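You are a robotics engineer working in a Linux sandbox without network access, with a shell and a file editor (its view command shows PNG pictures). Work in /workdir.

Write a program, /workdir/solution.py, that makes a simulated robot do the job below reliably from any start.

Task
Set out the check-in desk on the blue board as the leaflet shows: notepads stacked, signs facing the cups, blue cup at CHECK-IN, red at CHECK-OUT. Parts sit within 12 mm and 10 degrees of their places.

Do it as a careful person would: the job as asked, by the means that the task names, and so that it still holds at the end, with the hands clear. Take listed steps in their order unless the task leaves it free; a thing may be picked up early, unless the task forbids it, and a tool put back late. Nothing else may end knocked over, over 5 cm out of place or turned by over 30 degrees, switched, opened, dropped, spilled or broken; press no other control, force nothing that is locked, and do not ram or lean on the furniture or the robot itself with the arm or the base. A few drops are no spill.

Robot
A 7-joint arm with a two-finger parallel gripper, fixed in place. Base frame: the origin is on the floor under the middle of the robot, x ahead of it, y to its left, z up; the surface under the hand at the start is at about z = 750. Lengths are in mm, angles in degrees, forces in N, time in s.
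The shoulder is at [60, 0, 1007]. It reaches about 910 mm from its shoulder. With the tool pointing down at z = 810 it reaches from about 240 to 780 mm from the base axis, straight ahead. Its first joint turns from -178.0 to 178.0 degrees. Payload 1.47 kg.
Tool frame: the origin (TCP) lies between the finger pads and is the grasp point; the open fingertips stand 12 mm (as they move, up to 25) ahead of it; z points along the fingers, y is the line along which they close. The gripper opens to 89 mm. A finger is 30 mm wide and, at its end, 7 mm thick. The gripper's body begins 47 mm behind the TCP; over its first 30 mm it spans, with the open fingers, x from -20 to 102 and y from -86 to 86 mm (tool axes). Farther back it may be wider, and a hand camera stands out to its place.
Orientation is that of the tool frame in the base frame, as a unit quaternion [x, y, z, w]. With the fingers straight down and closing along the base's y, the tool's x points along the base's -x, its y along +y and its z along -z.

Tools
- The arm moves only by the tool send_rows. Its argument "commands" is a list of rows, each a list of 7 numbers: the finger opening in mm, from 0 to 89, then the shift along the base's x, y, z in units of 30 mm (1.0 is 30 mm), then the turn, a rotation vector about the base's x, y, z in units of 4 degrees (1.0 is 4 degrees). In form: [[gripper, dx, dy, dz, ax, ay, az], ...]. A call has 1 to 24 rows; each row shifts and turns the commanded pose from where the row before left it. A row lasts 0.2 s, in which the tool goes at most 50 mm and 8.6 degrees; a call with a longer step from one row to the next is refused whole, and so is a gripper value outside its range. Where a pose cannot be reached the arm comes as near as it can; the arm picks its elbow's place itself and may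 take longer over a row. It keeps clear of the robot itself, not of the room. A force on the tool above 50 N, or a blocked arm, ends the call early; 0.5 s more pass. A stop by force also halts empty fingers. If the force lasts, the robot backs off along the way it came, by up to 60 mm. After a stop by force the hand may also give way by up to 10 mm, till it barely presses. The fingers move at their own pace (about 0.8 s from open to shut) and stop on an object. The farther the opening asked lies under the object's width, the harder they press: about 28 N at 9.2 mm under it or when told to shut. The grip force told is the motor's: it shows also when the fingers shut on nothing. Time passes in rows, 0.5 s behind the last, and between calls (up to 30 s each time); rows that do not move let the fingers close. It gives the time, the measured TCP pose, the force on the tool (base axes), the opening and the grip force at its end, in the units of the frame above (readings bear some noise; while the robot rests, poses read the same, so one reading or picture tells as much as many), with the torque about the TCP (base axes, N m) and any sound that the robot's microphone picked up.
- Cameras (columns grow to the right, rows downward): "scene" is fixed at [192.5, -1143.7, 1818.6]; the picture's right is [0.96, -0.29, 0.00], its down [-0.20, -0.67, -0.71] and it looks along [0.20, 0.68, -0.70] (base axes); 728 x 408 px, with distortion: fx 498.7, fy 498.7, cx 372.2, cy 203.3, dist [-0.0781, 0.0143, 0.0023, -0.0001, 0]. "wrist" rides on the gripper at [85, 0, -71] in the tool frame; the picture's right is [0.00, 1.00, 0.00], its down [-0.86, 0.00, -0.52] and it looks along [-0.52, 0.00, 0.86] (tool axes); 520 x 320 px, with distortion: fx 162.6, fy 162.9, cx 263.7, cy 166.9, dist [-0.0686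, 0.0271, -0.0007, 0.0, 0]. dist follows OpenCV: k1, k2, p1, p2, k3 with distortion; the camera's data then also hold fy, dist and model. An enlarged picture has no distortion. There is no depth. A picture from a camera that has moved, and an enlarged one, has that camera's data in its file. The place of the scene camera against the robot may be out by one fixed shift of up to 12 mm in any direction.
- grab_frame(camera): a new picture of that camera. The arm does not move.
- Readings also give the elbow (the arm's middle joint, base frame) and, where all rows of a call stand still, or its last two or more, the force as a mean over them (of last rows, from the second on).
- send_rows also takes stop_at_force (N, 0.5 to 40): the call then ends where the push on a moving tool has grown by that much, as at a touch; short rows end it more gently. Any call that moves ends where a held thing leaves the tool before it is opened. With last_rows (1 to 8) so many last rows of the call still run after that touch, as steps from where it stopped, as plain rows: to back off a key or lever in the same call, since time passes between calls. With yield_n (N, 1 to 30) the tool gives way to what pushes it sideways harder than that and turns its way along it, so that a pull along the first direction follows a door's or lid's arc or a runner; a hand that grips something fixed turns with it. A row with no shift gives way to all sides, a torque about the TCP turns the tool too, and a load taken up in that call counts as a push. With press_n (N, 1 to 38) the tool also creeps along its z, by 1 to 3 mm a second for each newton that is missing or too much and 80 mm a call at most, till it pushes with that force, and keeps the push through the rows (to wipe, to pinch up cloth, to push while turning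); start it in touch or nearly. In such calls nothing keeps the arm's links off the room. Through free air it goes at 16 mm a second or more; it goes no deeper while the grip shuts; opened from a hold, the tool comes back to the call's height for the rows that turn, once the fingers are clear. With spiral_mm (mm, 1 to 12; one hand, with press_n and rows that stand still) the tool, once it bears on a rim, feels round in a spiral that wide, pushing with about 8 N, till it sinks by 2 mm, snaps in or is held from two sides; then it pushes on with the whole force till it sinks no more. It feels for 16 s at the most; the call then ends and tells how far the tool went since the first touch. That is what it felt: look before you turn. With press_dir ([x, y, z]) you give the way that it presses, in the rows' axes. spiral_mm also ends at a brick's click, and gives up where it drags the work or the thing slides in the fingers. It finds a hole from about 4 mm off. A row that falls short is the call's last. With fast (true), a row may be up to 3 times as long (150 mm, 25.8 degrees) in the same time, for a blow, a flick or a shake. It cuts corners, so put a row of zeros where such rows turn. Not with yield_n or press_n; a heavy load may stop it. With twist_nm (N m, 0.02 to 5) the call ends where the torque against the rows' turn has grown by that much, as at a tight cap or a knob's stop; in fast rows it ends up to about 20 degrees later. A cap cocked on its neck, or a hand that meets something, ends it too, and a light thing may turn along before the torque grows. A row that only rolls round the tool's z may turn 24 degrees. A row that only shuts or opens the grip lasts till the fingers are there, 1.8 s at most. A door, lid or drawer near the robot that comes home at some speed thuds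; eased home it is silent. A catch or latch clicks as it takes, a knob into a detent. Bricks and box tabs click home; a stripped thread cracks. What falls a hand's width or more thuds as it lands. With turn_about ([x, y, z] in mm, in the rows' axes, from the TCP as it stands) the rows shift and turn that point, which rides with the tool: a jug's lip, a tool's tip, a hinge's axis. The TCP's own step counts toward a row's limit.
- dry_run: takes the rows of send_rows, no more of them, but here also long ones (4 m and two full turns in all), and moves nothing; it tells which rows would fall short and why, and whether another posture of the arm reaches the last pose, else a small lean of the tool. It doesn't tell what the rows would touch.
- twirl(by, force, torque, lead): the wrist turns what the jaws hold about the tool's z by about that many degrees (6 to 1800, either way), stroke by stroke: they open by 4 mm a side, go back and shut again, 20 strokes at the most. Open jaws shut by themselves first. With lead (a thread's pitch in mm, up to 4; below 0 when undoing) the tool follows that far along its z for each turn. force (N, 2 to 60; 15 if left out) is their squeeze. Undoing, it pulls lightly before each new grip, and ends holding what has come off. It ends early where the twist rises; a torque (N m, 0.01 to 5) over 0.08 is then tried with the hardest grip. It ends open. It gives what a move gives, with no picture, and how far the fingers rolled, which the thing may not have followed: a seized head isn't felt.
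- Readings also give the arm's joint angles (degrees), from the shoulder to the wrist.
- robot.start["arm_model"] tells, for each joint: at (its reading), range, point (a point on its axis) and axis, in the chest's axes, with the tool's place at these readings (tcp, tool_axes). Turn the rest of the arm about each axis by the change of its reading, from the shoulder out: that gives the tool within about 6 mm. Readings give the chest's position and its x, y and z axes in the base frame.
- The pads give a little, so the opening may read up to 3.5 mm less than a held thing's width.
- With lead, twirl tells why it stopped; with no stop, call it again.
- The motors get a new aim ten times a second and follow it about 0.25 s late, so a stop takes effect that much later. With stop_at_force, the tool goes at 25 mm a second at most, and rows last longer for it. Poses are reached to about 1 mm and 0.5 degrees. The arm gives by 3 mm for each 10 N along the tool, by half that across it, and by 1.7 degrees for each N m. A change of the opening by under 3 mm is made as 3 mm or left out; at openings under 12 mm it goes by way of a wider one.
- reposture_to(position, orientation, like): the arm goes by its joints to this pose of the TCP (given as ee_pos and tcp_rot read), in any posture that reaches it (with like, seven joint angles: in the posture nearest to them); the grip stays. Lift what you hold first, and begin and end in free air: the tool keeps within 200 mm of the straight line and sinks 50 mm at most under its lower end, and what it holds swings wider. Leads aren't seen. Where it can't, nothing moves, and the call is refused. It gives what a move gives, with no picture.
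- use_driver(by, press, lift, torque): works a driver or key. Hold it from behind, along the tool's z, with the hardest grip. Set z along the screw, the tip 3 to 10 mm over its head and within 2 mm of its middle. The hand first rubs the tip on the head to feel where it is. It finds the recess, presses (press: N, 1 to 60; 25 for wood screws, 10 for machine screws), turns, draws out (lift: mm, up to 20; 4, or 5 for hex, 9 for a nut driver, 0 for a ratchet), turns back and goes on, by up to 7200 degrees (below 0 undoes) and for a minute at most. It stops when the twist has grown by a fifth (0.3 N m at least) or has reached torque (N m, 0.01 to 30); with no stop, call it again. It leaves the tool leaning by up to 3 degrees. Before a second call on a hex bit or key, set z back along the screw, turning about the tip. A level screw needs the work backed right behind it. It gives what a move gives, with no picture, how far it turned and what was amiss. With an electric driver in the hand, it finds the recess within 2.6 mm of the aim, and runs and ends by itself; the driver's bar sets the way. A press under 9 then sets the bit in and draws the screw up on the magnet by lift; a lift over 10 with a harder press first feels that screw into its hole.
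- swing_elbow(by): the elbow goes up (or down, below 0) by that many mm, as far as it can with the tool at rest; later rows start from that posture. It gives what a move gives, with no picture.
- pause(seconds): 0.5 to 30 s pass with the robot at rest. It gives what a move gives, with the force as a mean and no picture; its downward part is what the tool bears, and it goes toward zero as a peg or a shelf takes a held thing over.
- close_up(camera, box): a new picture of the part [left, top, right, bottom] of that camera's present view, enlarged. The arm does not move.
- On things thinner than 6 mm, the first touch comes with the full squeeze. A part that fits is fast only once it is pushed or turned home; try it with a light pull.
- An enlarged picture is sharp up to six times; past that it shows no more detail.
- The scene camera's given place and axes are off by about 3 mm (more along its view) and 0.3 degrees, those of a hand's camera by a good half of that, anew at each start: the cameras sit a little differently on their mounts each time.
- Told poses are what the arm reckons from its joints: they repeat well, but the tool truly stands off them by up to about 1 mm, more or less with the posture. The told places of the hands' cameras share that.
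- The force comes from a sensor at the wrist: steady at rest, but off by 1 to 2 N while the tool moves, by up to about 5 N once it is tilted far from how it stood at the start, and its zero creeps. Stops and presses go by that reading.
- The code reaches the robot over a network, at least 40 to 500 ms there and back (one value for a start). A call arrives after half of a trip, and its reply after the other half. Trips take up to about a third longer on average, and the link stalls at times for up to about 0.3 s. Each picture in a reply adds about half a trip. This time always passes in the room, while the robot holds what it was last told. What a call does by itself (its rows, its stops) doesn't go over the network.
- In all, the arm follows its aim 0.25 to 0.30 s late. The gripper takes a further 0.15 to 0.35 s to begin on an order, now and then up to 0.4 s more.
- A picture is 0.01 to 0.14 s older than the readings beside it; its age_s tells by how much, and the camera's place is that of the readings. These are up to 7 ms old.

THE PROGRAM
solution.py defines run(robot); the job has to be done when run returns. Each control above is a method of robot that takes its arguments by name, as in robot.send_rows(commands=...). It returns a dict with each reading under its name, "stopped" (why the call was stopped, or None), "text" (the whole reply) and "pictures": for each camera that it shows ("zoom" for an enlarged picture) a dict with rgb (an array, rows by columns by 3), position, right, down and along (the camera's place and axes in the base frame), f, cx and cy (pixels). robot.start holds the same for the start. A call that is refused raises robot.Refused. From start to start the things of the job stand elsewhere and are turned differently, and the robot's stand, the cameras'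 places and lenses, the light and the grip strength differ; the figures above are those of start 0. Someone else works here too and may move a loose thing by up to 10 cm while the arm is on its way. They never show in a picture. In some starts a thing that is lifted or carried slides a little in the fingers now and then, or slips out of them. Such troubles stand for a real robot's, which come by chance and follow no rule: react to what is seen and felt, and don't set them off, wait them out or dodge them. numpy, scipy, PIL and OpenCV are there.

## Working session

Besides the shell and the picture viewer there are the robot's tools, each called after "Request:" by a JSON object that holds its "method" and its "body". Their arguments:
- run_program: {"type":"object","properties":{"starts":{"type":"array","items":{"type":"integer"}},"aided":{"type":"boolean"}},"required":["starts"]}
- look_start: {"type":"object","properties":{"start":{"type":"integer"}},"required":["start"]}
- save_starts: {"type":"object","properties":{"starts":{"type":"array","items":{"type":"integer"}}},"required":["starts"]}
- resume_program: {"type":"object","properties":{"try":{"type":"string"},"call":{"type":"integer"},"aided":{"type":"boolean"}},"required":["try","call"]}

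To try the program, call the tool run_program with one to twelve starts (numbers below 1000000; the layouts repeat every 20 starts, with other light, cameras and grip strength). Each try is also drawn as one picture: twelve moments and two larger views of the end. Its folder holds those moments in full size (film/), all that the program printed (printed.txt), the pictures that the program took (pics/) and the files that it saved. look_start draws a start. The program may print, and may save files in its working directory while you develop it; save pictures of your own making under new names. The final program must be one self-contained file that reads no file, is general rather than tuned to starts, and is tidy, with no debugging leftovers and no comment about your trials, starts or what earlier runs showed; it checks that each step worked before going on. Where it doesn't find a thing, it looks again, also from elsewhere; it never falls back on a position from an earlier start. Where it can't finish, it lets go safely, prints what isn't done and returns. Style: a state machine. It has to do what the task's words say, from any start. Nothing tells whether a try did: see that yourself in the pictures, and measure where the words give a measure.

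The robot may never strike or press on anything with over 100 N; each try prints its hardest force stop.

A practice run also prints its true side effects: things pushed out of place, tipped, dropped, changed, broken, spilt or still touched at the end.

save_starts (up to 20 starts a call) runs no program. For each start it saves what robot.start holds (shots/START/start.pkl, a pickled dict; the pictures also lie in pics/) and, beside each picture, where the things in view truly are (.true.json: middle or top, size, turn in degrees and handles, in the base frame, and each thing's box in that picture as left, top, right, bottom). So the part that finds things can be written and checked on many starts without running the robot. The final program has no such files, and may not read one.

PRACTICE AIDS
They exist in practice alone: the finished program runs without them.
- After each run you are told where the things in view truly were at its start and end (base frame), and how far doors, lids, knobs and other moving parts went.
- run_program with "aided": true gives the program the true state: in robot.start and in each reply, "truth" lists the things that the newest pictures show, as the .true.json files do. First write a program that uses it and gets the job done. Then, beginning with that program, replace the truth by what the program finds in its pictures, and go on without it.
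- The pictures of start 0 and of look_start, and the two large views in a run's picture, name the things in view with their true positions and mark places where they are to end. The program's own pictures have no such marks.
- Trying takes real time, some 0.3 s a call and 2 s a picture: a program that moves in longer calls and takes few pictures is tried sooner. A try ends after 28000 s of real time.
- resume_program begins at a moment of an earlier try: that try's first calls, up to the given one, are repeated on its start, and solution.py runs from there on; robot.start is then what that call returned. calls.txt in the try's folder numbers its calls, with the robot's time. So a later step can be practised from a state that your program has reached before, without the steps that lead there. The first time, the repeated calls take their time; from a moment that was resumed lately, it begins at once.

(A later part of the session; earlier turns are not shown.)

```bash
cd /workdir; cat src/c_see.py; cat src/d_view.py
```

```text
# --------------------------------------------------------------------------
# How the parts look
# --------------------------------------------------------------------------

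STEP, DARK_LINE, BRIGHT_LINE = 0, -1, 1
UP = (0, 0, 1)


def ring(radius, z, x=0.0, y=0.0):
    a = np.radians(np.arange(0, 361, 10))
    return np.stack([x + radius * np.cos(a), y + radius * np.sin(a), np.full_like(a, z)], 1)


def oblong(x0, x1, y0, y1, z):
    return np.array([(x0, y0, z), (x1, y0, z), (x1, y1, z), (x0, y1, z), (x0, y0, z)], float)


def lathe(*profile):
    return np.vstack([ring(radius, z)[:-1] for radius, z in profile])


def extrusion(half_width, *profile):
    return np.array([(x, y, z) for x, z in profile for y in (-half_width, half_width)], float)


def strokes(starts, ends, normals, others, sort, spacing=5.0):
    """Samples along segments, as rows: point, direction, the normals on both sides, sort and length."""
    lengths = np.linalg.norm(ends - starts, axis=1)
    counts = np.ceil(lengths / spacing).astype(int)
    i = np.repeat(np.arange(len(starts)), counts)
    t = np.concatenate([(np.arange(n) + 0.5) / n for n in counts])[:, None]
    return np.column_stack([starts[i] + t * (ends - starts)[i], (ends - starts)[i] / lengths[i, None],
                            normals[i], others[i], np.full(len(i), sort), (lengths / counts)[i]])


def mark(points, normal, sort, spacing=5.0):
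    """A line on a surface; without a normal it runs round the part's axis."""
    points = np.asarray(points, float)
    normals = (points[1:] + points[:-1]) * [1, 1, 0] if normal is None else np.tile(normal, (len(points) - 1, 1))
    normals = normals / np.linalg.norm(normals, axis=1, keepdims=True)
    return strokes(points[:-1], points[1:], normals, normals, sort, spacing)


class Piece:
    """A convex piece of a part: its edges, the marks on it and the colours of spots on its faces."""

    def __init__(self, corners, paint, marks=(), outline=1.0):
        hull = ConvexHull(corners)
        self.corners = corners[hull.vertices]
        self.planes = np.unique(hull.equations.round(4), axis=0)
        normals = hull.equations[:, :3]
        face, k = np.nonzero(hull.neighbors > np.arange(len(normals))[:, None])
        other = hull.neighbors[face, k]
        starts, ends = (corners[hull.simplices[face, (k + i) % 3]] for i in (1, 2))
        bent = ((normals[face] * normals[other]).sum(1) < 0.9999) & (np.linalg.norm(ends - starts, axis=1) > 0.9)
        self.edges = strokes(starts[bent], ends[bent], normals[face[bent]], normals[other[bent]], STEP)
        self.edges[:, 13] *= outline
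        self.marks = np.vstack([np.zeros((0, 14)), *marks])
        triangles = corners[hull.simplices]
        areas = np.linalg.norm(np.cross(triangles[:, 1] - triangles[:, 0], triangles[:, 2] - triangles[:, 0]), axis=1)
        random = np.random.default_rng(0)
        chosen = random.choice(len(areas), 700, p=areas / areas.sum())
        spots = (random.dirichlet([1, 1, 1], len(chosen))[..., None] * triangles[chosen]).sum(1)
        colours = np.array([paint(*spot, *normal) or "" for spot, normal in zip(spots, normals[chosen])])
        self.spots, self.normals, self.colours = (a[colours != ""] for a in (spots, normals[chosen], colours))

    def lines(self, eye):
        """The samples of edges and marks that show from the eye."""
        def facing(rows, column):
            sight = eye - rows[:, :3]
            return (rows[:, column:column + 3] * sight).sum(1) / np.linalg.norm(sight, axis=1)

        outline = (facing(self.edges, 6) > 0) != (facing(self.edges, 9) > 0)
        return np.vstack([self.edges[outline], self.marks[facing(self.marks, 6) > 0.2]])

    def hides(self, eye, points):
        """Which points lie behind this piece as seen from the eye."""
        height = points @ self.planes[:, :3].T + self.planes[:, 3] + 0.2
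        rate = (eye - points) @ self.planes[:, :3].T + 1e-9
        crossing = -height / rate
        return np.where(rate < 0, crossing, 0).max(1, initial=0.01) < np.where(rate > 0, crossing, 1).min(1)


GLYPHS = {
    "C": [[(.92, .9), (.55, 1), (.15, .82), (0, .45), (.15, .12), (.55, 0), (1, .15)]],
    "H": [[(0, 0), (0, 1)], [(1, 0), (1, 1)], [(.1, .52), (.9, .52)]],
    "E": [[(1, 1), (0, 1), (0, 0), (1, 0)], [(.1, .52), (.8, .52)]],
    "K": [[(0, 0), (0, 1)], [(.9, 1), (.2, .52), (1, 0)]],
    "-": [[(0, .42), (1, .42)]],
    "I": [[(0, 0), (0, 1)]],
    "N": [[(0, 0), (0, 1), (1, 0), (1, 1)]],
    "O": [[(.5, 1), (.15, .85), (0, .5), (.15, .15), (.5, 0), (.85, .15), (1, .5), (.85, .85), (.5, 1)]],
    "U": [[(0, 1), (0, .3), (.2, .03), (.5, 0), (.85, .2), (1, .6), (1, 1)]],
    "T": [[(0, 1), (1, 1)], [(.5, 0), (.5, .9)]],
}


def sign_look(text, ink, spans, low, high):
    """A folded card; the letters stand between `low` and `high` on its face, each over its span."""
    face = shift(-SIGN_DEPTH / 2) @ turn("y", SIGN_LEAN)
    front = -face[:3, 0]
    letters = [mark(apply(face, [(0, -left - u * (right - left), low + v * (high - low)) for u, v in stroke]), front, DARK_LINE, 4)
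               for letter, (left, right) in zip(text, spans) for stroke in GLYPHS[letter]]

    def paint(x, y, z, nx, ny, nz):
        beyond = max(abs(z / face[2, 2] - (low + high) / 2) - (high - low) / 2, abs(y) - 70)
        return "white" if nz < 0 or beyond > 9 else ink if beyond < -2 else None

    def plate(length):
        return extrusion(SIGN_WIDTH / 2, (0, 0), (0, length), (0.7, length), (0.7, 0))

    return [Piece(apply(face, plate(SIGN_FACE)), paint, letters, outline=0.4),
            Piece(apply(shift(SIGN_DEPTH / 2) @ turn("y", -90), plate(SIGN_DEPTH)), lambda *spot: None, outline=0.4)]


def cup_look(colour, foot, rim):
    """A cup, or one cup in another."""
    return [Piece(lathe((23.5, foot), (33.6, foot + 78)), lambda x, y, z, *normal: colour if foot < z < foot + 72 else None),
            Piece(lathe((35.8, foot + 78.5), (35.8, rim), (35, rim + 0.8)), lambda *spot: None,
                  [mark(ring(34.75, rim - 0.3), UP, BRIGHT_LINE), mark(ring(33.5, rim), UP, STEP)])]


def eraser_paint(x, y, z, nx, ny, nz):
    return "dark" if (nz > 0.9 and -50 < x < -30 and 4 < abs(y) < 20) or nz < -0.9 else "red" if z > 7 and x > -22 else None


def gel_paint(x, y, z, nx, ny, nz):
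    return "white" if 19 < z < 45 else "green" if 0 < z < 11 or 53 < z < 81 else None


def notepad_paint(x, y, z, nx, ny, nz):
    return None if nz < 0.9 else "yellow" if y < 86 else "red" if y > 93 else None


LOOKS = {
    "pot": [Piece(lathe((39, 0), (45.5, 97), (45.5, 100)), lambda *spot: None, [mark(ring(43, 98.5), UP, DARK_LINE)], 0.5),
            Piece(lathe((38, 0), (38, 2)), lambda *spot: "black", outline=0.5)],
    "eraser": [Piece(extrusion(26, (-68, 3), (-69, 21), (-55, 33), (-25, 38), (28, 38), (69, 33), (69, 3)), eraser_paint,
                     [mark([(-26, -22, 38), (-26, 22, 38)], UP, STEP), mark([(-28, 0, 37), (-55, 0, 31)], UP, BRIGHT_LINE)])],
    "notepad": [Piece(extrusion(PAD_WIDTH / 2, *itertools.product((-PAD_DEPTH / 2, PAD_DEPTH / 2), (0, PAD_THICKNESS))), notepad_paint,
                      [mark([(-PAD_DEPTH / 2, 90, PAD_THICKNESS), (PAD_DEPTH / 2, 90, PAD_THICKNESS)], UP, STEP)])],
    "CHECK-IN sign": sign_look("CHECK-IN", "dark ink", [(-70.5, -52), (-47.5, -32.5), (-26, -13), (-10.5, 8), (13, 27.5), (30, 40),
                                            (45.7, 45.7), (53.7, 69.3)], 17.8, 38.7),
    "CHECK-OUT sign": sign_look("CHECK-OUT", "red ink", [(-71.2, -56.7), (-52.2, -41), (-35.5, -24), (-22.5, -7), (-3, 8.5), (10.2, 19.2),
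                                              (22.7, 38.7), (43, 55), (57.5, 72)], 19, 35.5),
    "holder": [Piece(lathe((27.5, 0), (30, 31)), lambda *spot: "grey", [mark(ring(28.3, 31), UP, STEP)])],
    "blue cup": cup_look("blue", 0, 80),
    "red cup": cup_look("red", 0, 80),
    "nested blue cup": cup_look("blue", 0, 80 + NESTING),
    "nested red cup": cup_look("blue", -NESTING, 80),
    "gel": [Piece(lathe((19, 0), (20.5, 3), (20.5, 73), (18.5, 78), (13, 82)), gel_paint,
                  [mark(ring(20.7, z), None, STEP) for z in (15, 49)]),
            Piece(lathe((12.3, 82), (12.3, 104)), lambda *spot: "white", [mark(ring(12, 104), UP, STEP)])],
}


# --------------------------------------------------------------------------
# Pictures
# --------------------------------------------------------------------------


def small_move(change):
    """The frame for a shift (mm) and a rotation vector (degrees)."""
    T = shift(*change[:3])
    T[:3, :3] = Rotation.from_rotvec(change[3:], degrees=True).as_matrix()
    return T


def ramp(value, zero, one):
    return np.clip((value - zero) / (one - zero), 0, 1)


COLOURS = ("red", "yellow", "green", "blue", "board", "black", "dark", "grey", "white", "red ink", "dark ink")


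def colour_maps(rgb):
    """How far each pixel has each of the COLOURS; the desk's top has the value 1 in the picture."""
    r, g, b = np.moveaxis(rgb, -1, 0)
    most, value = rgb.max(-1) + 0.08, rgb.mean(-1)
    neutral = ramp((rgb.max(-1) - rgb.min(-1)) / most, 0.26, 0.16)
    blue = ramp((b - np.maximum(r, g)) / most, 0.22, 0.34)
    paper = cv2.morphologyEx(rgb, cv2.MORPH_CLOSE, np.ones((7, 7), np.uint8))
    depth = 1 - rgb / (paper + 1e-3)
    written = ramp(depth[..., 1], 0.05, 0.16) * ramp(paper[..., 1], 0.5, 0.65) * ramp(g - b, 0.1, 0.05)
    ink = ramp(cv2.GaussianBlur(written, (0, 0), 3), 0.03, 0.2)
    depth = cv2.GaussianBlur(depth * written[..., None], (0, 0), 3)
    redness = ramp(depth[..., 0] / (depth[..., 1] + 1e-4), 0.88, 0.72)
    return np.dstack([
        ramp((r - np.maximum(g, b)) / most, 0.26, 0.42),
        ramp((np.minimum(r, g) - b) / most, 0.38, 0.55),
        ramp((g - np.maximum(r, b)) / most, 0.07, 0.18),
        blue,
        ramp((b - r) / most, 0.12, 0.22) * ramp((b - g) / most, 0.02, 0.08) * (1 - blue),
        ramp(most, 0.5, 0.36),
        ramp(value, 0.5, 0.33),
        neutral * ramp(value, 0.75, 0.55) * ramp(value, 0.08, 0.24),
        neutral * ramp(value, 0.35, 0.55) * (1 - 0.5 * ink),
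        ink * redness,
        ink * (1 - redness)])


@dataclass
class Camera:
    """What has been learnt about a camera: how it truly sits, and the colour that it gives to white."""
    correction: np.ndarray
    white: np.ndarray


class View:
    """A picture, with the parts of the robot that may be in the way."""

    def __init__(self, picture, camera, robot_parts):
        self.camera, self.robot_parts = camera, robot_parts
        self.rgb = cv2.GaussianBlur(picture["rgb"].astype(np.float32), (0, 0), 0.7)
        self.size = np.array(self.rgb.shape[1::-1])
        self.told = shift(*picture["position"])
        self.told[:3, :3] = Rotation.from_matrix(np.array([picture[k] for k in ("right", "down", "along")]).T).as_matrix()
        self.focal = np.array([picture["f"], picture.get("fy", picture["f"])])
        self.centre = np.array([picture["cx"], picture["cy"]]) - 0.5
        self.distortion = picture.get("dist", np.zeros(5))

    @property
    def frame(self):
        return self.told @ self.camera.correction

    @cached_property
    def colours(self):
        return (255 * colour_maps(self.rgb / self.camera.white)).astype(np.uint8)

    @cached_property
    def contrast(self):
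        return np.log(self.rgb / self.camera.white + 0.25)

    @cached_property
    def unhidden(self):
        mask = np.pad(np.ones(self.size[::-1] - 6, np.uint8), 3)
        for corners in self.robot_parts:
            if ((corners - self.told[:3, 3]) @ self.told[:3, 2] > 0).any():
                cv2.fillConvexPoly(mask, cv2.convexHull(np.clip(self.project(corners), -9000, 9000).astype(np.int32)), 0)
        return mask > 0

    def project(self, points, frame=None):
        frame = self.frame if frame is None else frame
        local = (points - frame[:3, 3]) @ frame[:3, :3]
        depth = np.maximum(local[..., 2], 0.05 * np.abs(local[..., :2]).max(-1) + 1)
        x, y = local[..., 0] / depth, local[..., 1] / depth
        k1, k2, p1, p2, _ = self.distortion
        r2 = x * x + y * y
        gain = 1 + (k1 + k2 * np.minimum(r2, 6)) * np.minimum(r2, 6) + 2 * (p1 * y + p2 * x)
        return np.stack([x * gain + p2 * r2, y * gain + p1 * r2], -1) * self.focal + self.centre

    def index(self, points):
        """The rows and columns at which the points show."""
        pixels = np.clip(self.project(points) + 0.5, 0, self.size - 1).astype(int)
        return pixels[..., 1], pixels[..., 0]

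    def shows(self, points, pieces=()):
        """Which points lie in the picture, hidden neither by the robot nor by the pieces, given with their frames."""
        shown = self.unhidden[self.index(points)]
        for piece, T in pieces:
            back = inverse(T)
            shown[shown] = ~piece.hides(apply(back, self.frame[:3, 3]), apply(back, points[shown]))
        return shown


class Traces:
    """What one view shows across each sample of a part's lines."""
    HALF = 40

    def __init__(self, view, points, directions, sorts, lengths, reach):
        self.view, self.points, self.length = view, points, lengths.sum()
        self.pixels = view.project(points)
        along = view.project(points + directions) - self.pixels
        stretch = np.linalg.norm(along, axis=1) + 1e-6
        along /= stretch[:, None]
        self.across = along[:, ::-1] * [1, -1]
        self.scale = view.focal[0] / np.linalg.norm(points - view.frame[:3, 3], axis=1)
        self.weight = lengths * np.minimum(stretch / self.scale, 1) * np.minimum(self.scale, 1)
        self.pitch = np.clip((reach * self.scale + 4) / self.HALF, 0.35, 2.0)
        offsets = np.arange(-self.HALF, self.HALF + 1) * self.pitch[:, None]
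        grid = self.pixels[:, None] + offsets[..., None] * self.across[:, None]
        gap = np.where(sorts == STEP, np.maximum(1, 0.5 * self.scale), 1.3 + 2.2 * self.scale)[:, None, None]
        left, right, back, ahead, middle = (
            cv2.remap(view.contrast, (grid + gap * side[:, None]).astype(np.float32), None, cv2.INTER_LINEAR, borderMode=cv2.BORDER_REPLICATE)
            for side in (-self.across, self.across, -along, along, 0 * along))
        change, drift = (np.linalg.norm(d + 1.5 * (d - d.mean(-1, keepdims=True)), axis=-1) for d in (right - left, ahead - back))
        ridge = np.minimum(*(sorts[:, None] * (middle - side).mean(-1) for side in (left, right)))
        response = np.where(sorts[:, None] == STEP, change - 0.7 * drift, 3 * ridge)
        before, peak, after = response[:, :-2], response[:, 1:-1], response[:, 2:]
        is_peak = (peak > before) & (peak >= after) & (peak > 0.03)
        strength = is_peak * (1 - 0.1 / (np.maximum(peak, 0.03) + 0.07))
        place = offsets[:, 1:-1] + self.pitch[:, None] * (after - before) / np.where(is_peak, 2 * (2 * peak - before - after), np.inf)
        best = np.argsort(-strength, 1)[:, :6]
        self.strengths, self.places = (np.take_along_axis(a, best, 1) for a in (strength, place))

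    def rates(self, moved_pixels):
        """How far each sample moves across its line for each of the trial moves."""
        return np.stack([((pixels - self.pixels) * self.across).sum(1) for pixels in moved_pixels], 1)


def hand_bodies(opening):
    """The fingers and the front of the palm as convex bodies in the tool frame, a little too large."""
    tip, half = fingertip(opening), opening / 2
    knuckle_y = np.interp(opening, [4, 25, 50, 89], [54, 63, 73, 86])
    knuckle_z = np.interp(opening, [4, 25, 50, 89], [-39, -42, -52, -70])
    pad = extrusion(17, (half - 2, tip + 2), (half + 9, tip + 2), (half + 17, tip - 9), (half + 17, tip - 44), (half - 2, tip - 44))
    link = extrusion(14, (half - 2, tip - 40), (half + 24, tip - 34), (knuckle_y + 4, knuckle_z + 4), (knuckle_y + 4, knuckle_z - 20), (0, -55))
    palm = extrusion(27, (-54, -45), (54, -45), (54, -85), (-54, -85))
    return [body[:, [1, 0, 2]] * [1, side, 1] for body, side in ((pad, 1), (pad, -1), (link, 1), (link, -1), (palm, 1))]


def rod(a, b, radius):
    corners = radius * np.array([c for c in itertools.product((-1, 0, 1), repeat=3) if np.abs(c).sum() == 2]) * 0.8
    return np.vstack([a + corners, b + corners])


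def arm_bodies(model, q):
    tool, points, _ = (a[0] for a in model.forward(np.array([q])))
    chain = [model.shoulder - [0, 0, 267], model.shoulder, points[3], points[4], apply(tool, WRIST_IN_TOOL), apply(tool, (0, 0, -95))]
    return ([rod(a, b, 62) for a, b in zip(chain, chain[1:])]
            + [rod(apply(tool, (20, 0, -130)), apply(tool, CAMERA_IN_TOOL), 28), rod(*MAST, 32)])


def best_trial(traces, rates, trials, blur):
    """For each trial move, the share of the lines that it lays on something in the pictures."""
    total = np.zeros(len(trials))
    for trace, rate in zip(traces, rates):
        offsets = np.arange(-trace.HALF - 1, trace.HALF + 2) * trace.pitch[:, None]
        width = np.maximum(blur * trace.scale, 0.8)[:, None, None]
        table = (trace.strengths[:, None] * np.exp(-0.5 * ((offsets[..., None] - trace.places[:, None]) / width) ** 2)).max(2)
        table = (table * trace.weight[:, None]).astype(np.float32)
        index = ((rate / trace.pitch[:, None]).astype(np.float32) @ trials.T.astype(np.float32) + trace.HALF + 1.5)
        total += np.take_along_axis(table, np.clip(index, 0, 2 * trace.HALF + 2).astype(np.int32), 1).sum(0)
    return total / sum(trace.weight.sum() for trace in traces)


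def settle(traces, rates, change, spread, blurs=(2.5, 1.8, 1.2, 1.0, 1.0), known=0.0):
    """Least squares on the nearest edges. Gives the move, and the share of the lines that the pictures show."""
    strengths, places, scale, weight = (np.concatenate([getattr(trace, key) for trace in traces])
                                        for key in ("strengths", "places", "scale", "weight"))
    rates, rows = np.vstack(rates), np.arange(len(scale))
    for blur in blurs:
        width = np.maximum(blur * scale, 0.8)
        fits = strengths * np.exp(-0.5 * ((places - (rates @ change)[:, None]) / width[:, None]) ** 2)
        nearest = fits.argmax(1)
        trust = fits[rows, nearest] * weight / width ** 2 / 10
        change = np.linalg.solve((rates.T * trust) @ rates + np.diag(spread ** -2.0),
                                 (rates.T * trust) @ places[rows, nearest] - known / spread ** 2)
    return change, fits[rows, nearest] @ weight / weight.sum()


def trace_lines(view, T, lines, reach, in_front=()):
    points = apply(T, lines[:, :3])
    shown = view.shows(points, in_front)
    if shown.sum() < 4:
        return None
    return Traces(view, points[shown], lines[shown, 3:6] @ T[:3, :3].T, lines[shown, 12], lines[shown, 13], reach)


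def pose_rates(trace, T):
    """Rates for shifts along and turns about the axes of the frame T."""
    return trace.rates([trace.view.project(apply(T @ small_move(0.1 * unit) @ inverse(T), trace.points)) for unit in np.eye(6)]) * 10


def trial_moves(reach, swing, n=6):
    steps = np.linspace(-1, 1, 2 * n + 1)
    return np.array(list(itertools.product(reach * steps, reach * steps, [0], [0], [0], swing * steps if swing else [0])))
```

```bash
cd /workdir; cat src/e_find.py; cat src/f_desk.py
```

```text
BOARD_LINES = np.vstack(
    [mark(ring(radius, 0, x, y), UP, BRIGHT_LINE, 9) for x, y, radius in (
        (115, 200, 45), (-140, 150, 32), (-140, -150, 32), (-140, 0, 25))]
    + [mark(oblong(x - a, x + a, y - b, y + b, 0), UP, BRIGHT_LINE, 9) for x, y, a, b in (
        (115, -200, 74, 30), (-50, 150, 38, 107), (-50, -150, 38, 107))]
    + [mark(oblong(-200, 200, -270, 270, -1.5), UP, STEP, 18)])
WORK_AREA = (170, -800), (920, 650)
MOUNT_PLAY = {"wrist": np.array([1.5, 1.5, 1.5, 0.15, 0.15, 0.15]), "scene": np.array([8, 8, 8, 0.35, 0.35, 0.35])}


def balance(views, camera):
    """Takes the paler spots in front of the robot for white; most of them are the desk's top."""
    points = np.array(list(itertools.product(range(230, 800, 12), range(-450, 350, 12), [TABLE])))
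    seen = np.vstack([view.rgb[view.index(points)][view.shows(points)] for view in views if view.camera is camera])
    paleness = seen.min(1)
    camera.white = np.median(seen[paleness > np.percentile(paleness, 50)], 0)


def align_board(views, board, reach, swing):
    traces = [trace for trace in (trace_lines(view, board, BOARD_LINES, reach + 5 * swing) for view in views) if trace]
    if not traces:
        return board, 0.0
    trials = trial_moves(reach, swing)
    scores = best_trial(traces, [pose_rates(trace, board) for trace in traces], trials, reach / 6)
    return board @ small_move(trials[scores.argmax()]), scores.max()


def calibrate(views, board, cameras):
    """Fits the board's pose and the cameras' mounts to the printed outlines."""
    apparent, _ = align_board([view for view in views if view.camera is cameras["scene"]], board, 24, 0)
    scene = next(view for view in views if view.camera is cameras["scene"])
    mounts = {"wrist": np.zeros(6), "scene": np.r_[(board - apparent)[:3, 3] @ scene.told[:3, :3], 0, 0, 0]}
    spread = np.r_[50, 50, 0.01, 0.01, 0.01, 20, MOUNT_PLAY["wrist"], MOUNT_PLAY["scene"]]
    for blurs in ((5, 4, 3, 2), (2.5, 2, 1.5, 1), (1, 1, 1)):
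        for name, camera in cameras.items():
            camera.correction = small_move(mounts[name])
        traces = [trace for trace in (trace_lines(view, board, BOARD_LINES, 2 * blurs[0]) for view in views) if trace]
        rates = []
        for trace in traces:
            view = trace.view
            mount = 10 * trace.rates([view.project(trace.points, view.frame @ small_move(0.1 * unit)) for unit in np.eye(6)])
            rates.append(np.hstack([pose_rates(trace, board)] + [mount * (view.camera is cameras[name]) for name in mounts]))
        change, share = settle(traces, rates, np.zeros(18), spread, blurs, np.r_[np.zeros(6), mounts["wrist"], mounts["scene"]])
        board = board @ small_move(change[:6])
        mounts = {"wrist": mounts["wrist"] + change[6:12], "scene": mounts["scene"] + change[12:]}
    for name, camera in cameras.items():
        camera.correction = small_move(mounts[name])
    DBG("  calibrated", board[:3, 3].round(1), round(yaw_of(board), 2), mounts["wrist"].round(2), mounts["scene"].round(2), round(share, 2))
    return board, share


@dataclass
class Sighting:
    frame: np.ndarray
    edges: float      # the share of the part's lines that the pictures show in that pose
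    colours: float    # the same for its colours
    coverage: float   # how much of the part is in sight, summed over the views

    @property
    def score(self):
        return self.edges * self.colours


def middle_of(look):
    corners = np.vstack([piece.corners for piece in look])
    return (corners.min(0) + corners.max(0)) / 2


def trace_part(view, look, T, reach, others):
    """The traces of a part's lines in a view, and the share of those lines that is in sight."""
    eye = apply(inverse(T), view.frame[:3, 3])
    lines = [piece.lines(eye) for piece in look]
    length = sum(rows[:, 13].sum() for rows in lines)
    if look is not LOOKS["pot"]:
        for piece in look:
            lines = [rows if piece is own else rows[~piece.hides(eye, rows[:, :3])] for own, rows in zip(look, lines)]
    trace = trace_lines(view, T, np.vstack(lines), reach, others)
    return trace, trace.length / length if trace else 0.0


def colour_share(views, look, T, others):
    """How well the spots on a part have their colours."""
    sums, counts = {}, {}
    for view, piece in itertools.product(views, look):
        sight = apply(inverse(T), view.frame[:3, 3]) - piece.spots
        facing = (sight * piece.normals).sum(1) / np.linalg.norm(sight, axis=1)
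        spots = apply(T, piece.spots)
        weight = np.clip(facing - 0.15, 0, None) * view.shows(spots, others + [(own, T) for own in look if own is not piece and look is not LOOKS["pot"]])
        found = view.colours[view.index(spots)] / 255
        for colour in set(piece.colours):
            some = piece.colours == colour
            sums[colour] = sums.get(colour, 0) + weight[some] @ found[some, COLOURS.index(colour)]
            counts[colour] = counts.get(colour, 0) + weight[some].sum()
    shares = {colour: (sums[colour] + 1.5) / (counts[colour] + 2) for colour in sums}
    weights = [np.sqrt(counts[colour]) + 1e-3 for colour in shares]
    return float(np.exp(np.average(np.log(list(shares.values())), weights=weights)))


def fit(views, look, T, reach, swing, others=(), play=(0.3, 0.1)):
    """The pose near T in which a part's lines lie best on the pictures. `play` lets its height and tilt change."""
    others = [(piece, frame) for piece, frame in others if np.linalg.norm((frame - T)[:3, 3]) < 250]
    size = max(np.linalg.norm(piece.corners - middle_of(look), axis=1).max() for piece in look)
    spread = np.array([30, 30, play[0], play[1], play[1], 20 if swing else 0.01])
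    for wide in (True, False) if reach > 3 else (False,):
        pivot = shift(*apply(T, middle_of(look)))
        traced = [trace_part(view, look, T, reach + size * np.radians(swing) * 0.7 if wide else 4, others) for view in views]
        traces = [trace for trace, _ in traced if trace]
        if not traces:
            return Sighting(T, 0.0, 0.0, 0.0)
        views, rates = [trace.view for trace in traces], [pose_rates(trace, pivot) for trace in traces]
        change = np.zeros(6)
        if wide:
            trials = trial_moves(reach, swing)
            change = trials[best_trial(traces, rates, trials, reach / 6).argmax()]
        change, share = settle(traces, rates, change, spread, (2.5, 1.8, 1.2) if wide else (1.5, 1.2, 1.0, 1.0))
        T = pivot @ small_move(change) @ inverse(pivot) @ T
    return Sighting(T, share, colour_share(views, look, T, others), sum(share for _, share in traced))


class ColourVolume:
    """For a grid of points over the desk, the colours that the views show there on average."""
    CELL, LAYER, LAYERS = 5.0, 12.0, 10

    def __init__(self, views, low, high):
        self.low = np.array([*low, TABLE + 4.0])
        axes = [np.arange(a, b, self.CELL) for a, b in zip(low, high)] + [self.low[2] + self.LAYER * np.arange(self.LAYERS)]
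        points = np.stack(np.meshgrid(*axes, indexing="ij"), -1).astype(np.float32)
        total, count = np.zeros(points.shape[:3] + (len(COLOURS),), np.uint16), np.zeros(points.shape[:3], np.float32)
        for view in views:
            index = view.index(points)
            shown = view.unhidden[index]
            total[shown] += view.colours[index[0][shown], index[1][shown]]
            count += shown
        self.maps = np.ascontiguousarray((total / (255 * (count[..., None] + 0.2))).transpose(3, 2, 0, 1), np.float32)
        self.padded = np.pad(self.maps, ((0, 0), (0, 0), (32, 32), (32, 32)))

    def mean(self, colour, points):
        """For each place on the grid, the mean of a colour over the points laid round it."""
        _, _, rows, columns = self.maps.shape
        cells = (points[:, :2] / self.CELL).round().astype(int) + 32
        layers = np.clip(((points[:, 2] - self.low[2]) / self.LAYER).round(), 0, self.LAYERS - 1).astype(int)
        maps = self.padded[COLOURS.index(colour)]
        return sum(maps[k, i:i + rows, j:j + columns] for (i, j), k in zip(cells, layers)) / len(points)

    def places(self, look, poses, count):
        """The frames, of the given poses shifted over the desk, in which the colours suit the part best."""
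        spots, normals, colours = (np.concatenate([getattr(piece, key) for piece in look]) for key in ("spots", "normals", "colours"))
        corners = np.vstack([piece.corners for piece in look])
        scores = []
        for T in poses:
            shown = (normals @ T[:3, :3].T)[:, 2] > -0.3
            groups = {colour: apply(T, spots[shown & (colours == colour)]) for colour in set(colours[shown])}
            main = min(groups, key=lambda colour: (colour in ("white", "dark"), -len(groups[colour])))
            weights = np.sqrt([len(points) for points in groups.values()])
            score = np.exp(np.average([np.log(self.mean(colour, points[:30]) + 0.05) for colour, points in groups.items()], 0, weights))
            headings = ring(1, 0)[:-1:2]
            outline = apply(T, corners)
            around = outline[(outline @ headings.T).argmax(0)] * [1, 1, 0] + 14 * headings + [0, 0, groups[main][:, 2].mean()]
            scores.append(score - 0.6 * self.mean(main, around))
        scores, poses, found = np.array(scores), np.array(poses), []
        while len(found) < count and scores.max() > 0.15:
            k, i, j = np.unravel_index(scores.argmax(), scores.shape)
            found.append((shift(*(self.low[:2] + self.CELL * np.array([i, j]))) @ poses[k], scores.max()))
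            alike = np.abs((poses - poses[k]) * [20, 20, 20, 1]).max((1, 2)) < 9
            scores[alike, max(i - 4, 0):i + 5, max(j - 4, 0):j + 5] = 0
        return found


def find_board(views, cameras):
    """The board's frame, or None. Calibrates the cameras on the way."""
    for camera in cameras.values():
        balance(views, camera)
    volume = ColourVolume(views, *WORK_AREA)
    mask = cv2.morphologyEx((volume.maps[COLOURS.index("board"), 0] > 0.4).astype(np.uint8), cv2.MORPH_OPEN, np.ones((3, 3)))
    count, labels = cv2.connectedComponents(cv2.morphologyEx(mask, cv2.MORPH_CLOSE, np.ones((7, 7))))
    if count < 2:
        return None
    cells = np.argwhere(labels == np.bincount(labels[labels > 0]).argmax())
    middle, sides, angle = cv2.minAreaRect((volume.low[:2] + volume.CELL * cells).astype(np.float32))
    guess = flat(*middle, TABLE + BOARD_THICKNESS, angle + 90 * (sides[0] > sides[1]))
    close = [view for view in views if view.camera is cameras["wrist"]]
    board, _ = max((align_board(close, guess @ turn("z", half), 18, 3) for half in (0, 180)), key=lambda found: found[1])
    board, share = calibrate(views, board, cameras)
    return board if share > 0.3 else None


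# --------------------------------------------------------------------------
# What is where on the desk
# --------------------------------------------------------------------------

CONVINCING = 0.3
LEVELS = {"notepad": (PAD_REST, 0, RAIL_HEIGHT, RAIL_HEIGHT + PAD_THICKNESS), "sign": (SIGN_REST, 0)}
BEARERS = {"notepad": ("notepad rest", "rack", "notepad"), "cup": ("holder", "cup")}
GOES_ON = {"upper notepad": "lower notepad", "blue cup": "CHECK-IN holder", "red cup": "CHECK-OUT holder"}


@dataclass(eq=False)
class Part:
    name: str
    kind: str
    place: np.ndarray          # the frame that the leaflet gives it
    frame: np.ndarray = None   # where it was last known to be
    located: bool = False      # whether that is believed to hold now
    searches: int = 0
    tries: int = 0

    @property
    def swing(self):
        """By how much its heading is in doubt when it is looked for."""
        return 0 if self.kind in ROUND else 7

    def offset(self, frame):
        """Its distance and its angle from a frame."""
        move, spin = difference(frame, self.frame)
        if self.kind in ROUND:
            return np.linalg.norm(move), np.degrees(np.arccos(np.clip(frame[:3, 2] @ self.frame[:3, 2], -1, 1)))
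        return np.linalg.norm(move), np.linalg.norm(spin)


class Desk:
    def __init__(self, board):
        self.board = board
        self.parts = [Part(name, kind, board @ shift(*place)) for name, kind, place in LEAFLET]
        self.fixtures = [("floor", shift(0, 0, board[2, 3])), ("rack", board)]
        self.blue, self.red = self.part("blue cup"), self.part("red cup")
        self.nested = False

    def part(self, name):
        return next((part for part in self.parts if part.name == name), None)

    def moving_with(self, part):
        return [self.blue, self.red] if self.nested and part is self.blue else [part]

    def look(self, part):
        if part.kind == "cup" and self.nested:
            return LOOKS["nested " + part.name]
        return LOOKS[part.name if part.name in LOOKS else part.kind]

    def note(self, part, frame):
        part.frame, part.located = frame, True
        if part.kind == "cup" and self.nested:
            other, rise = (self.red, NESTING) if part is self.blue else (self.blue, -NESTING)
            other.frame, other.located = frame @ shift(0, 0, rise), True

    def doubt(self, part):
        for doubted in [self.blue, self.red] if part.kind == "cup" else [part]:
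            doubted.located = False

    def target(self, part):
        """Where to set the part down: a cup goes where its holder truly stands."""
        if part.kind == "cup":
            return flat(*self.part(GOES_ON[part.name]).frame[:2, 3], part.place[2, 3], yaw_of(part.place))
        return part.place

    def is_placed(self, part, distance=7.0, angle=5.0):
        if not part.located or (part is self.red and self.nested):
            return False
        return all(np.less(part.offset(part.place), (distance, angle)))

    def is_covered(self, part):
        """Whether the part that belongs on this one lies on it."""
        return any(GOES_ON.get(other.name) == part.name and other.located and part.frame is not None
                   and np.linalg.norm((other.frame - part.frame)[:3, 3]) < 15 for other in self.parts)

    def obstacles(self, without=()):
        """The parts, the fixtures, and the room behind them all that is left to the leaflet."""
        standing = [part for part in self.parts if part.frame is not None]
        back = max([320] + [apply(inverse(self.board), part.frame[:3, 3])[0] + 45 for part in standing if part.kind in ROUND])
        return (self.fixtures + [("screen", self.board @ shift(back, 0, -BOARD_THICKNESS) @ turn("y", 27))]
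                + [(part.kind, part.frame) for part in standing if part not in without])

    def around(self, part, frame):
        """The obstacles to the hand while it has the part in this frame; not what bears the part or lies in it."""
        hull = apply(frame, hull_points(part.kind)[:, :3])
        return [o for o in self.obstacles([part]) if o[0] not in BEARERS.get(part.kind, ()) or distance([o], hull).min() > 8]

    def in_front_of(self, part):
        """The pieces of other parts that may hide this one."""
        return [(piece, other.frame) for other in self.parts for piece in self.look(other)
                if other.located and other is not part and other.kind != "pot"
                and not (self.nested and other.kind == part.kind == "cup")]

    def levels(self, kind, point):
        """The heights at which a part of this kind can stand over a point."""
        on_board = (np.abs(apply(inverse(self.board), point)[:2]) < (200, 270)).all()
        in_holder = kind == "cup" and any(part.kind == "holder" and part.located and np.linalg.norm(part.frame[:2, 3] - point[:2]) < 15
                                          for part in self.parts)
        return TABLE + BOARD_THICKNESS * on_board + HOLDER_FLOOR * in_holder + np.array(LEVELS.get(kind, [0]))

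    def is_vacant(self, part, frame):
        """Whether no other part stands where this one would. A cup may stand in a holder, a notepad lie on the other."""
        core = apply(frame, middle_of(self.look(part)))
        for other in self.parts:
            if other is part or not other.located or {other.kind, part.kind} == {"cup", "holder"}:
                continue
            if other.kind == part.kind == "notepad":
                if (np.abs(frame - other.frame)[:3, 3] < (40, 40, 4)).all():
                    return False
            elif distance([(other.kind, other.frame)], core) < 3:
                return False
        return True

    def sight(self, part, views, frame, reach=12, play=(0.3, 0.1)):
        return fit(views, self.look(part), frame, reach, part.swing, self.in_front_of(part), play)

    def pin_down(self, part, views, guess):
        """The best sighting near a rough guess, standing level on what is there."""
        rough = self.sight(part, views, guess, play=(3, 0.1)).frame
        levels = self.levels(part.kind, rough[:3, 3])
        best = self.sight(part, views, flat(*rough[:2, 3], levels[np.abs(levels - rough[2, 3]).argmin()], yaw_of(rough)), 8)
        if part.kind == "sign" and best.score > CONVINCING / 3:
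            along = [self.sight(part, views, best.frame @ shift(0, y)) for y in (-40, -20, 20, 40)]
            best = max([best] + along, key=lambda sighting: sighting.score)
        return best

    def search(self, part, views, volume):
        headings = range(0, 360, 10) if part.swing else [0]
        poses = [flat(0, 0, TABLE + 2 + level, yaw) for level in LEVELS.get(part.kind, [0])[:2] for yaw in headings]
        guesses = [T for T, _ in volume.places(self.look(part), poses, 10) if self.is_vacant(part, T)]
        sightings = [self.pin_down(part, views, T) for T in guesses[:5]]
        DBG("  search", part.name, [(s.frame[:3, 3].round().tolist(), round(s.edges, 2), round(s.colours, 2)) for s in sightings])
        return max((s for s in sightings if self.is_vacant(part, s.frame)), key=lambda s: s.score, default=None)

    def find(self, views):
        """Looks for the parts that are not located: where they were, then anywhere."""
        volume = None
        for anywhere in (False, True):
            for part in sorted(self.parts, key=lambda part: part is self.blue):
                if part.located or (part.frame is None and not anywhere):
                    continue
                if part.kind == "cup":
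                    self.nested = part is self.blue and not self.red.located
                    if self.nested and not anywhere and part.offset(self.red.frame)[0] > 2 * NESTING:
                        continue
                if anywhere:
                    volume = volume or ColourVolume(views, *WORK_AREA)
                    sighting = self.search(part, views, volume)
                else:
                    sighting = self.sight(part, views, part.frame)
                DBG("  found?", part.name, anywhere, sighting and (sighting.frame[:3, 3].round(1), round(yaw_of(sighting.frame), 1), round(sighting.edges, 2), round(sighting.colours, 2), round(sighting.coverage, 1)))
                if sighting and sighting.score > CONVINCING:
                    if part.frame is None and part.kind + " rest" in SOLIDS:
                        self.fixtures.append((part.kind + " rest", sighting.frame))
                    self.note(part, sighting.frame)
```

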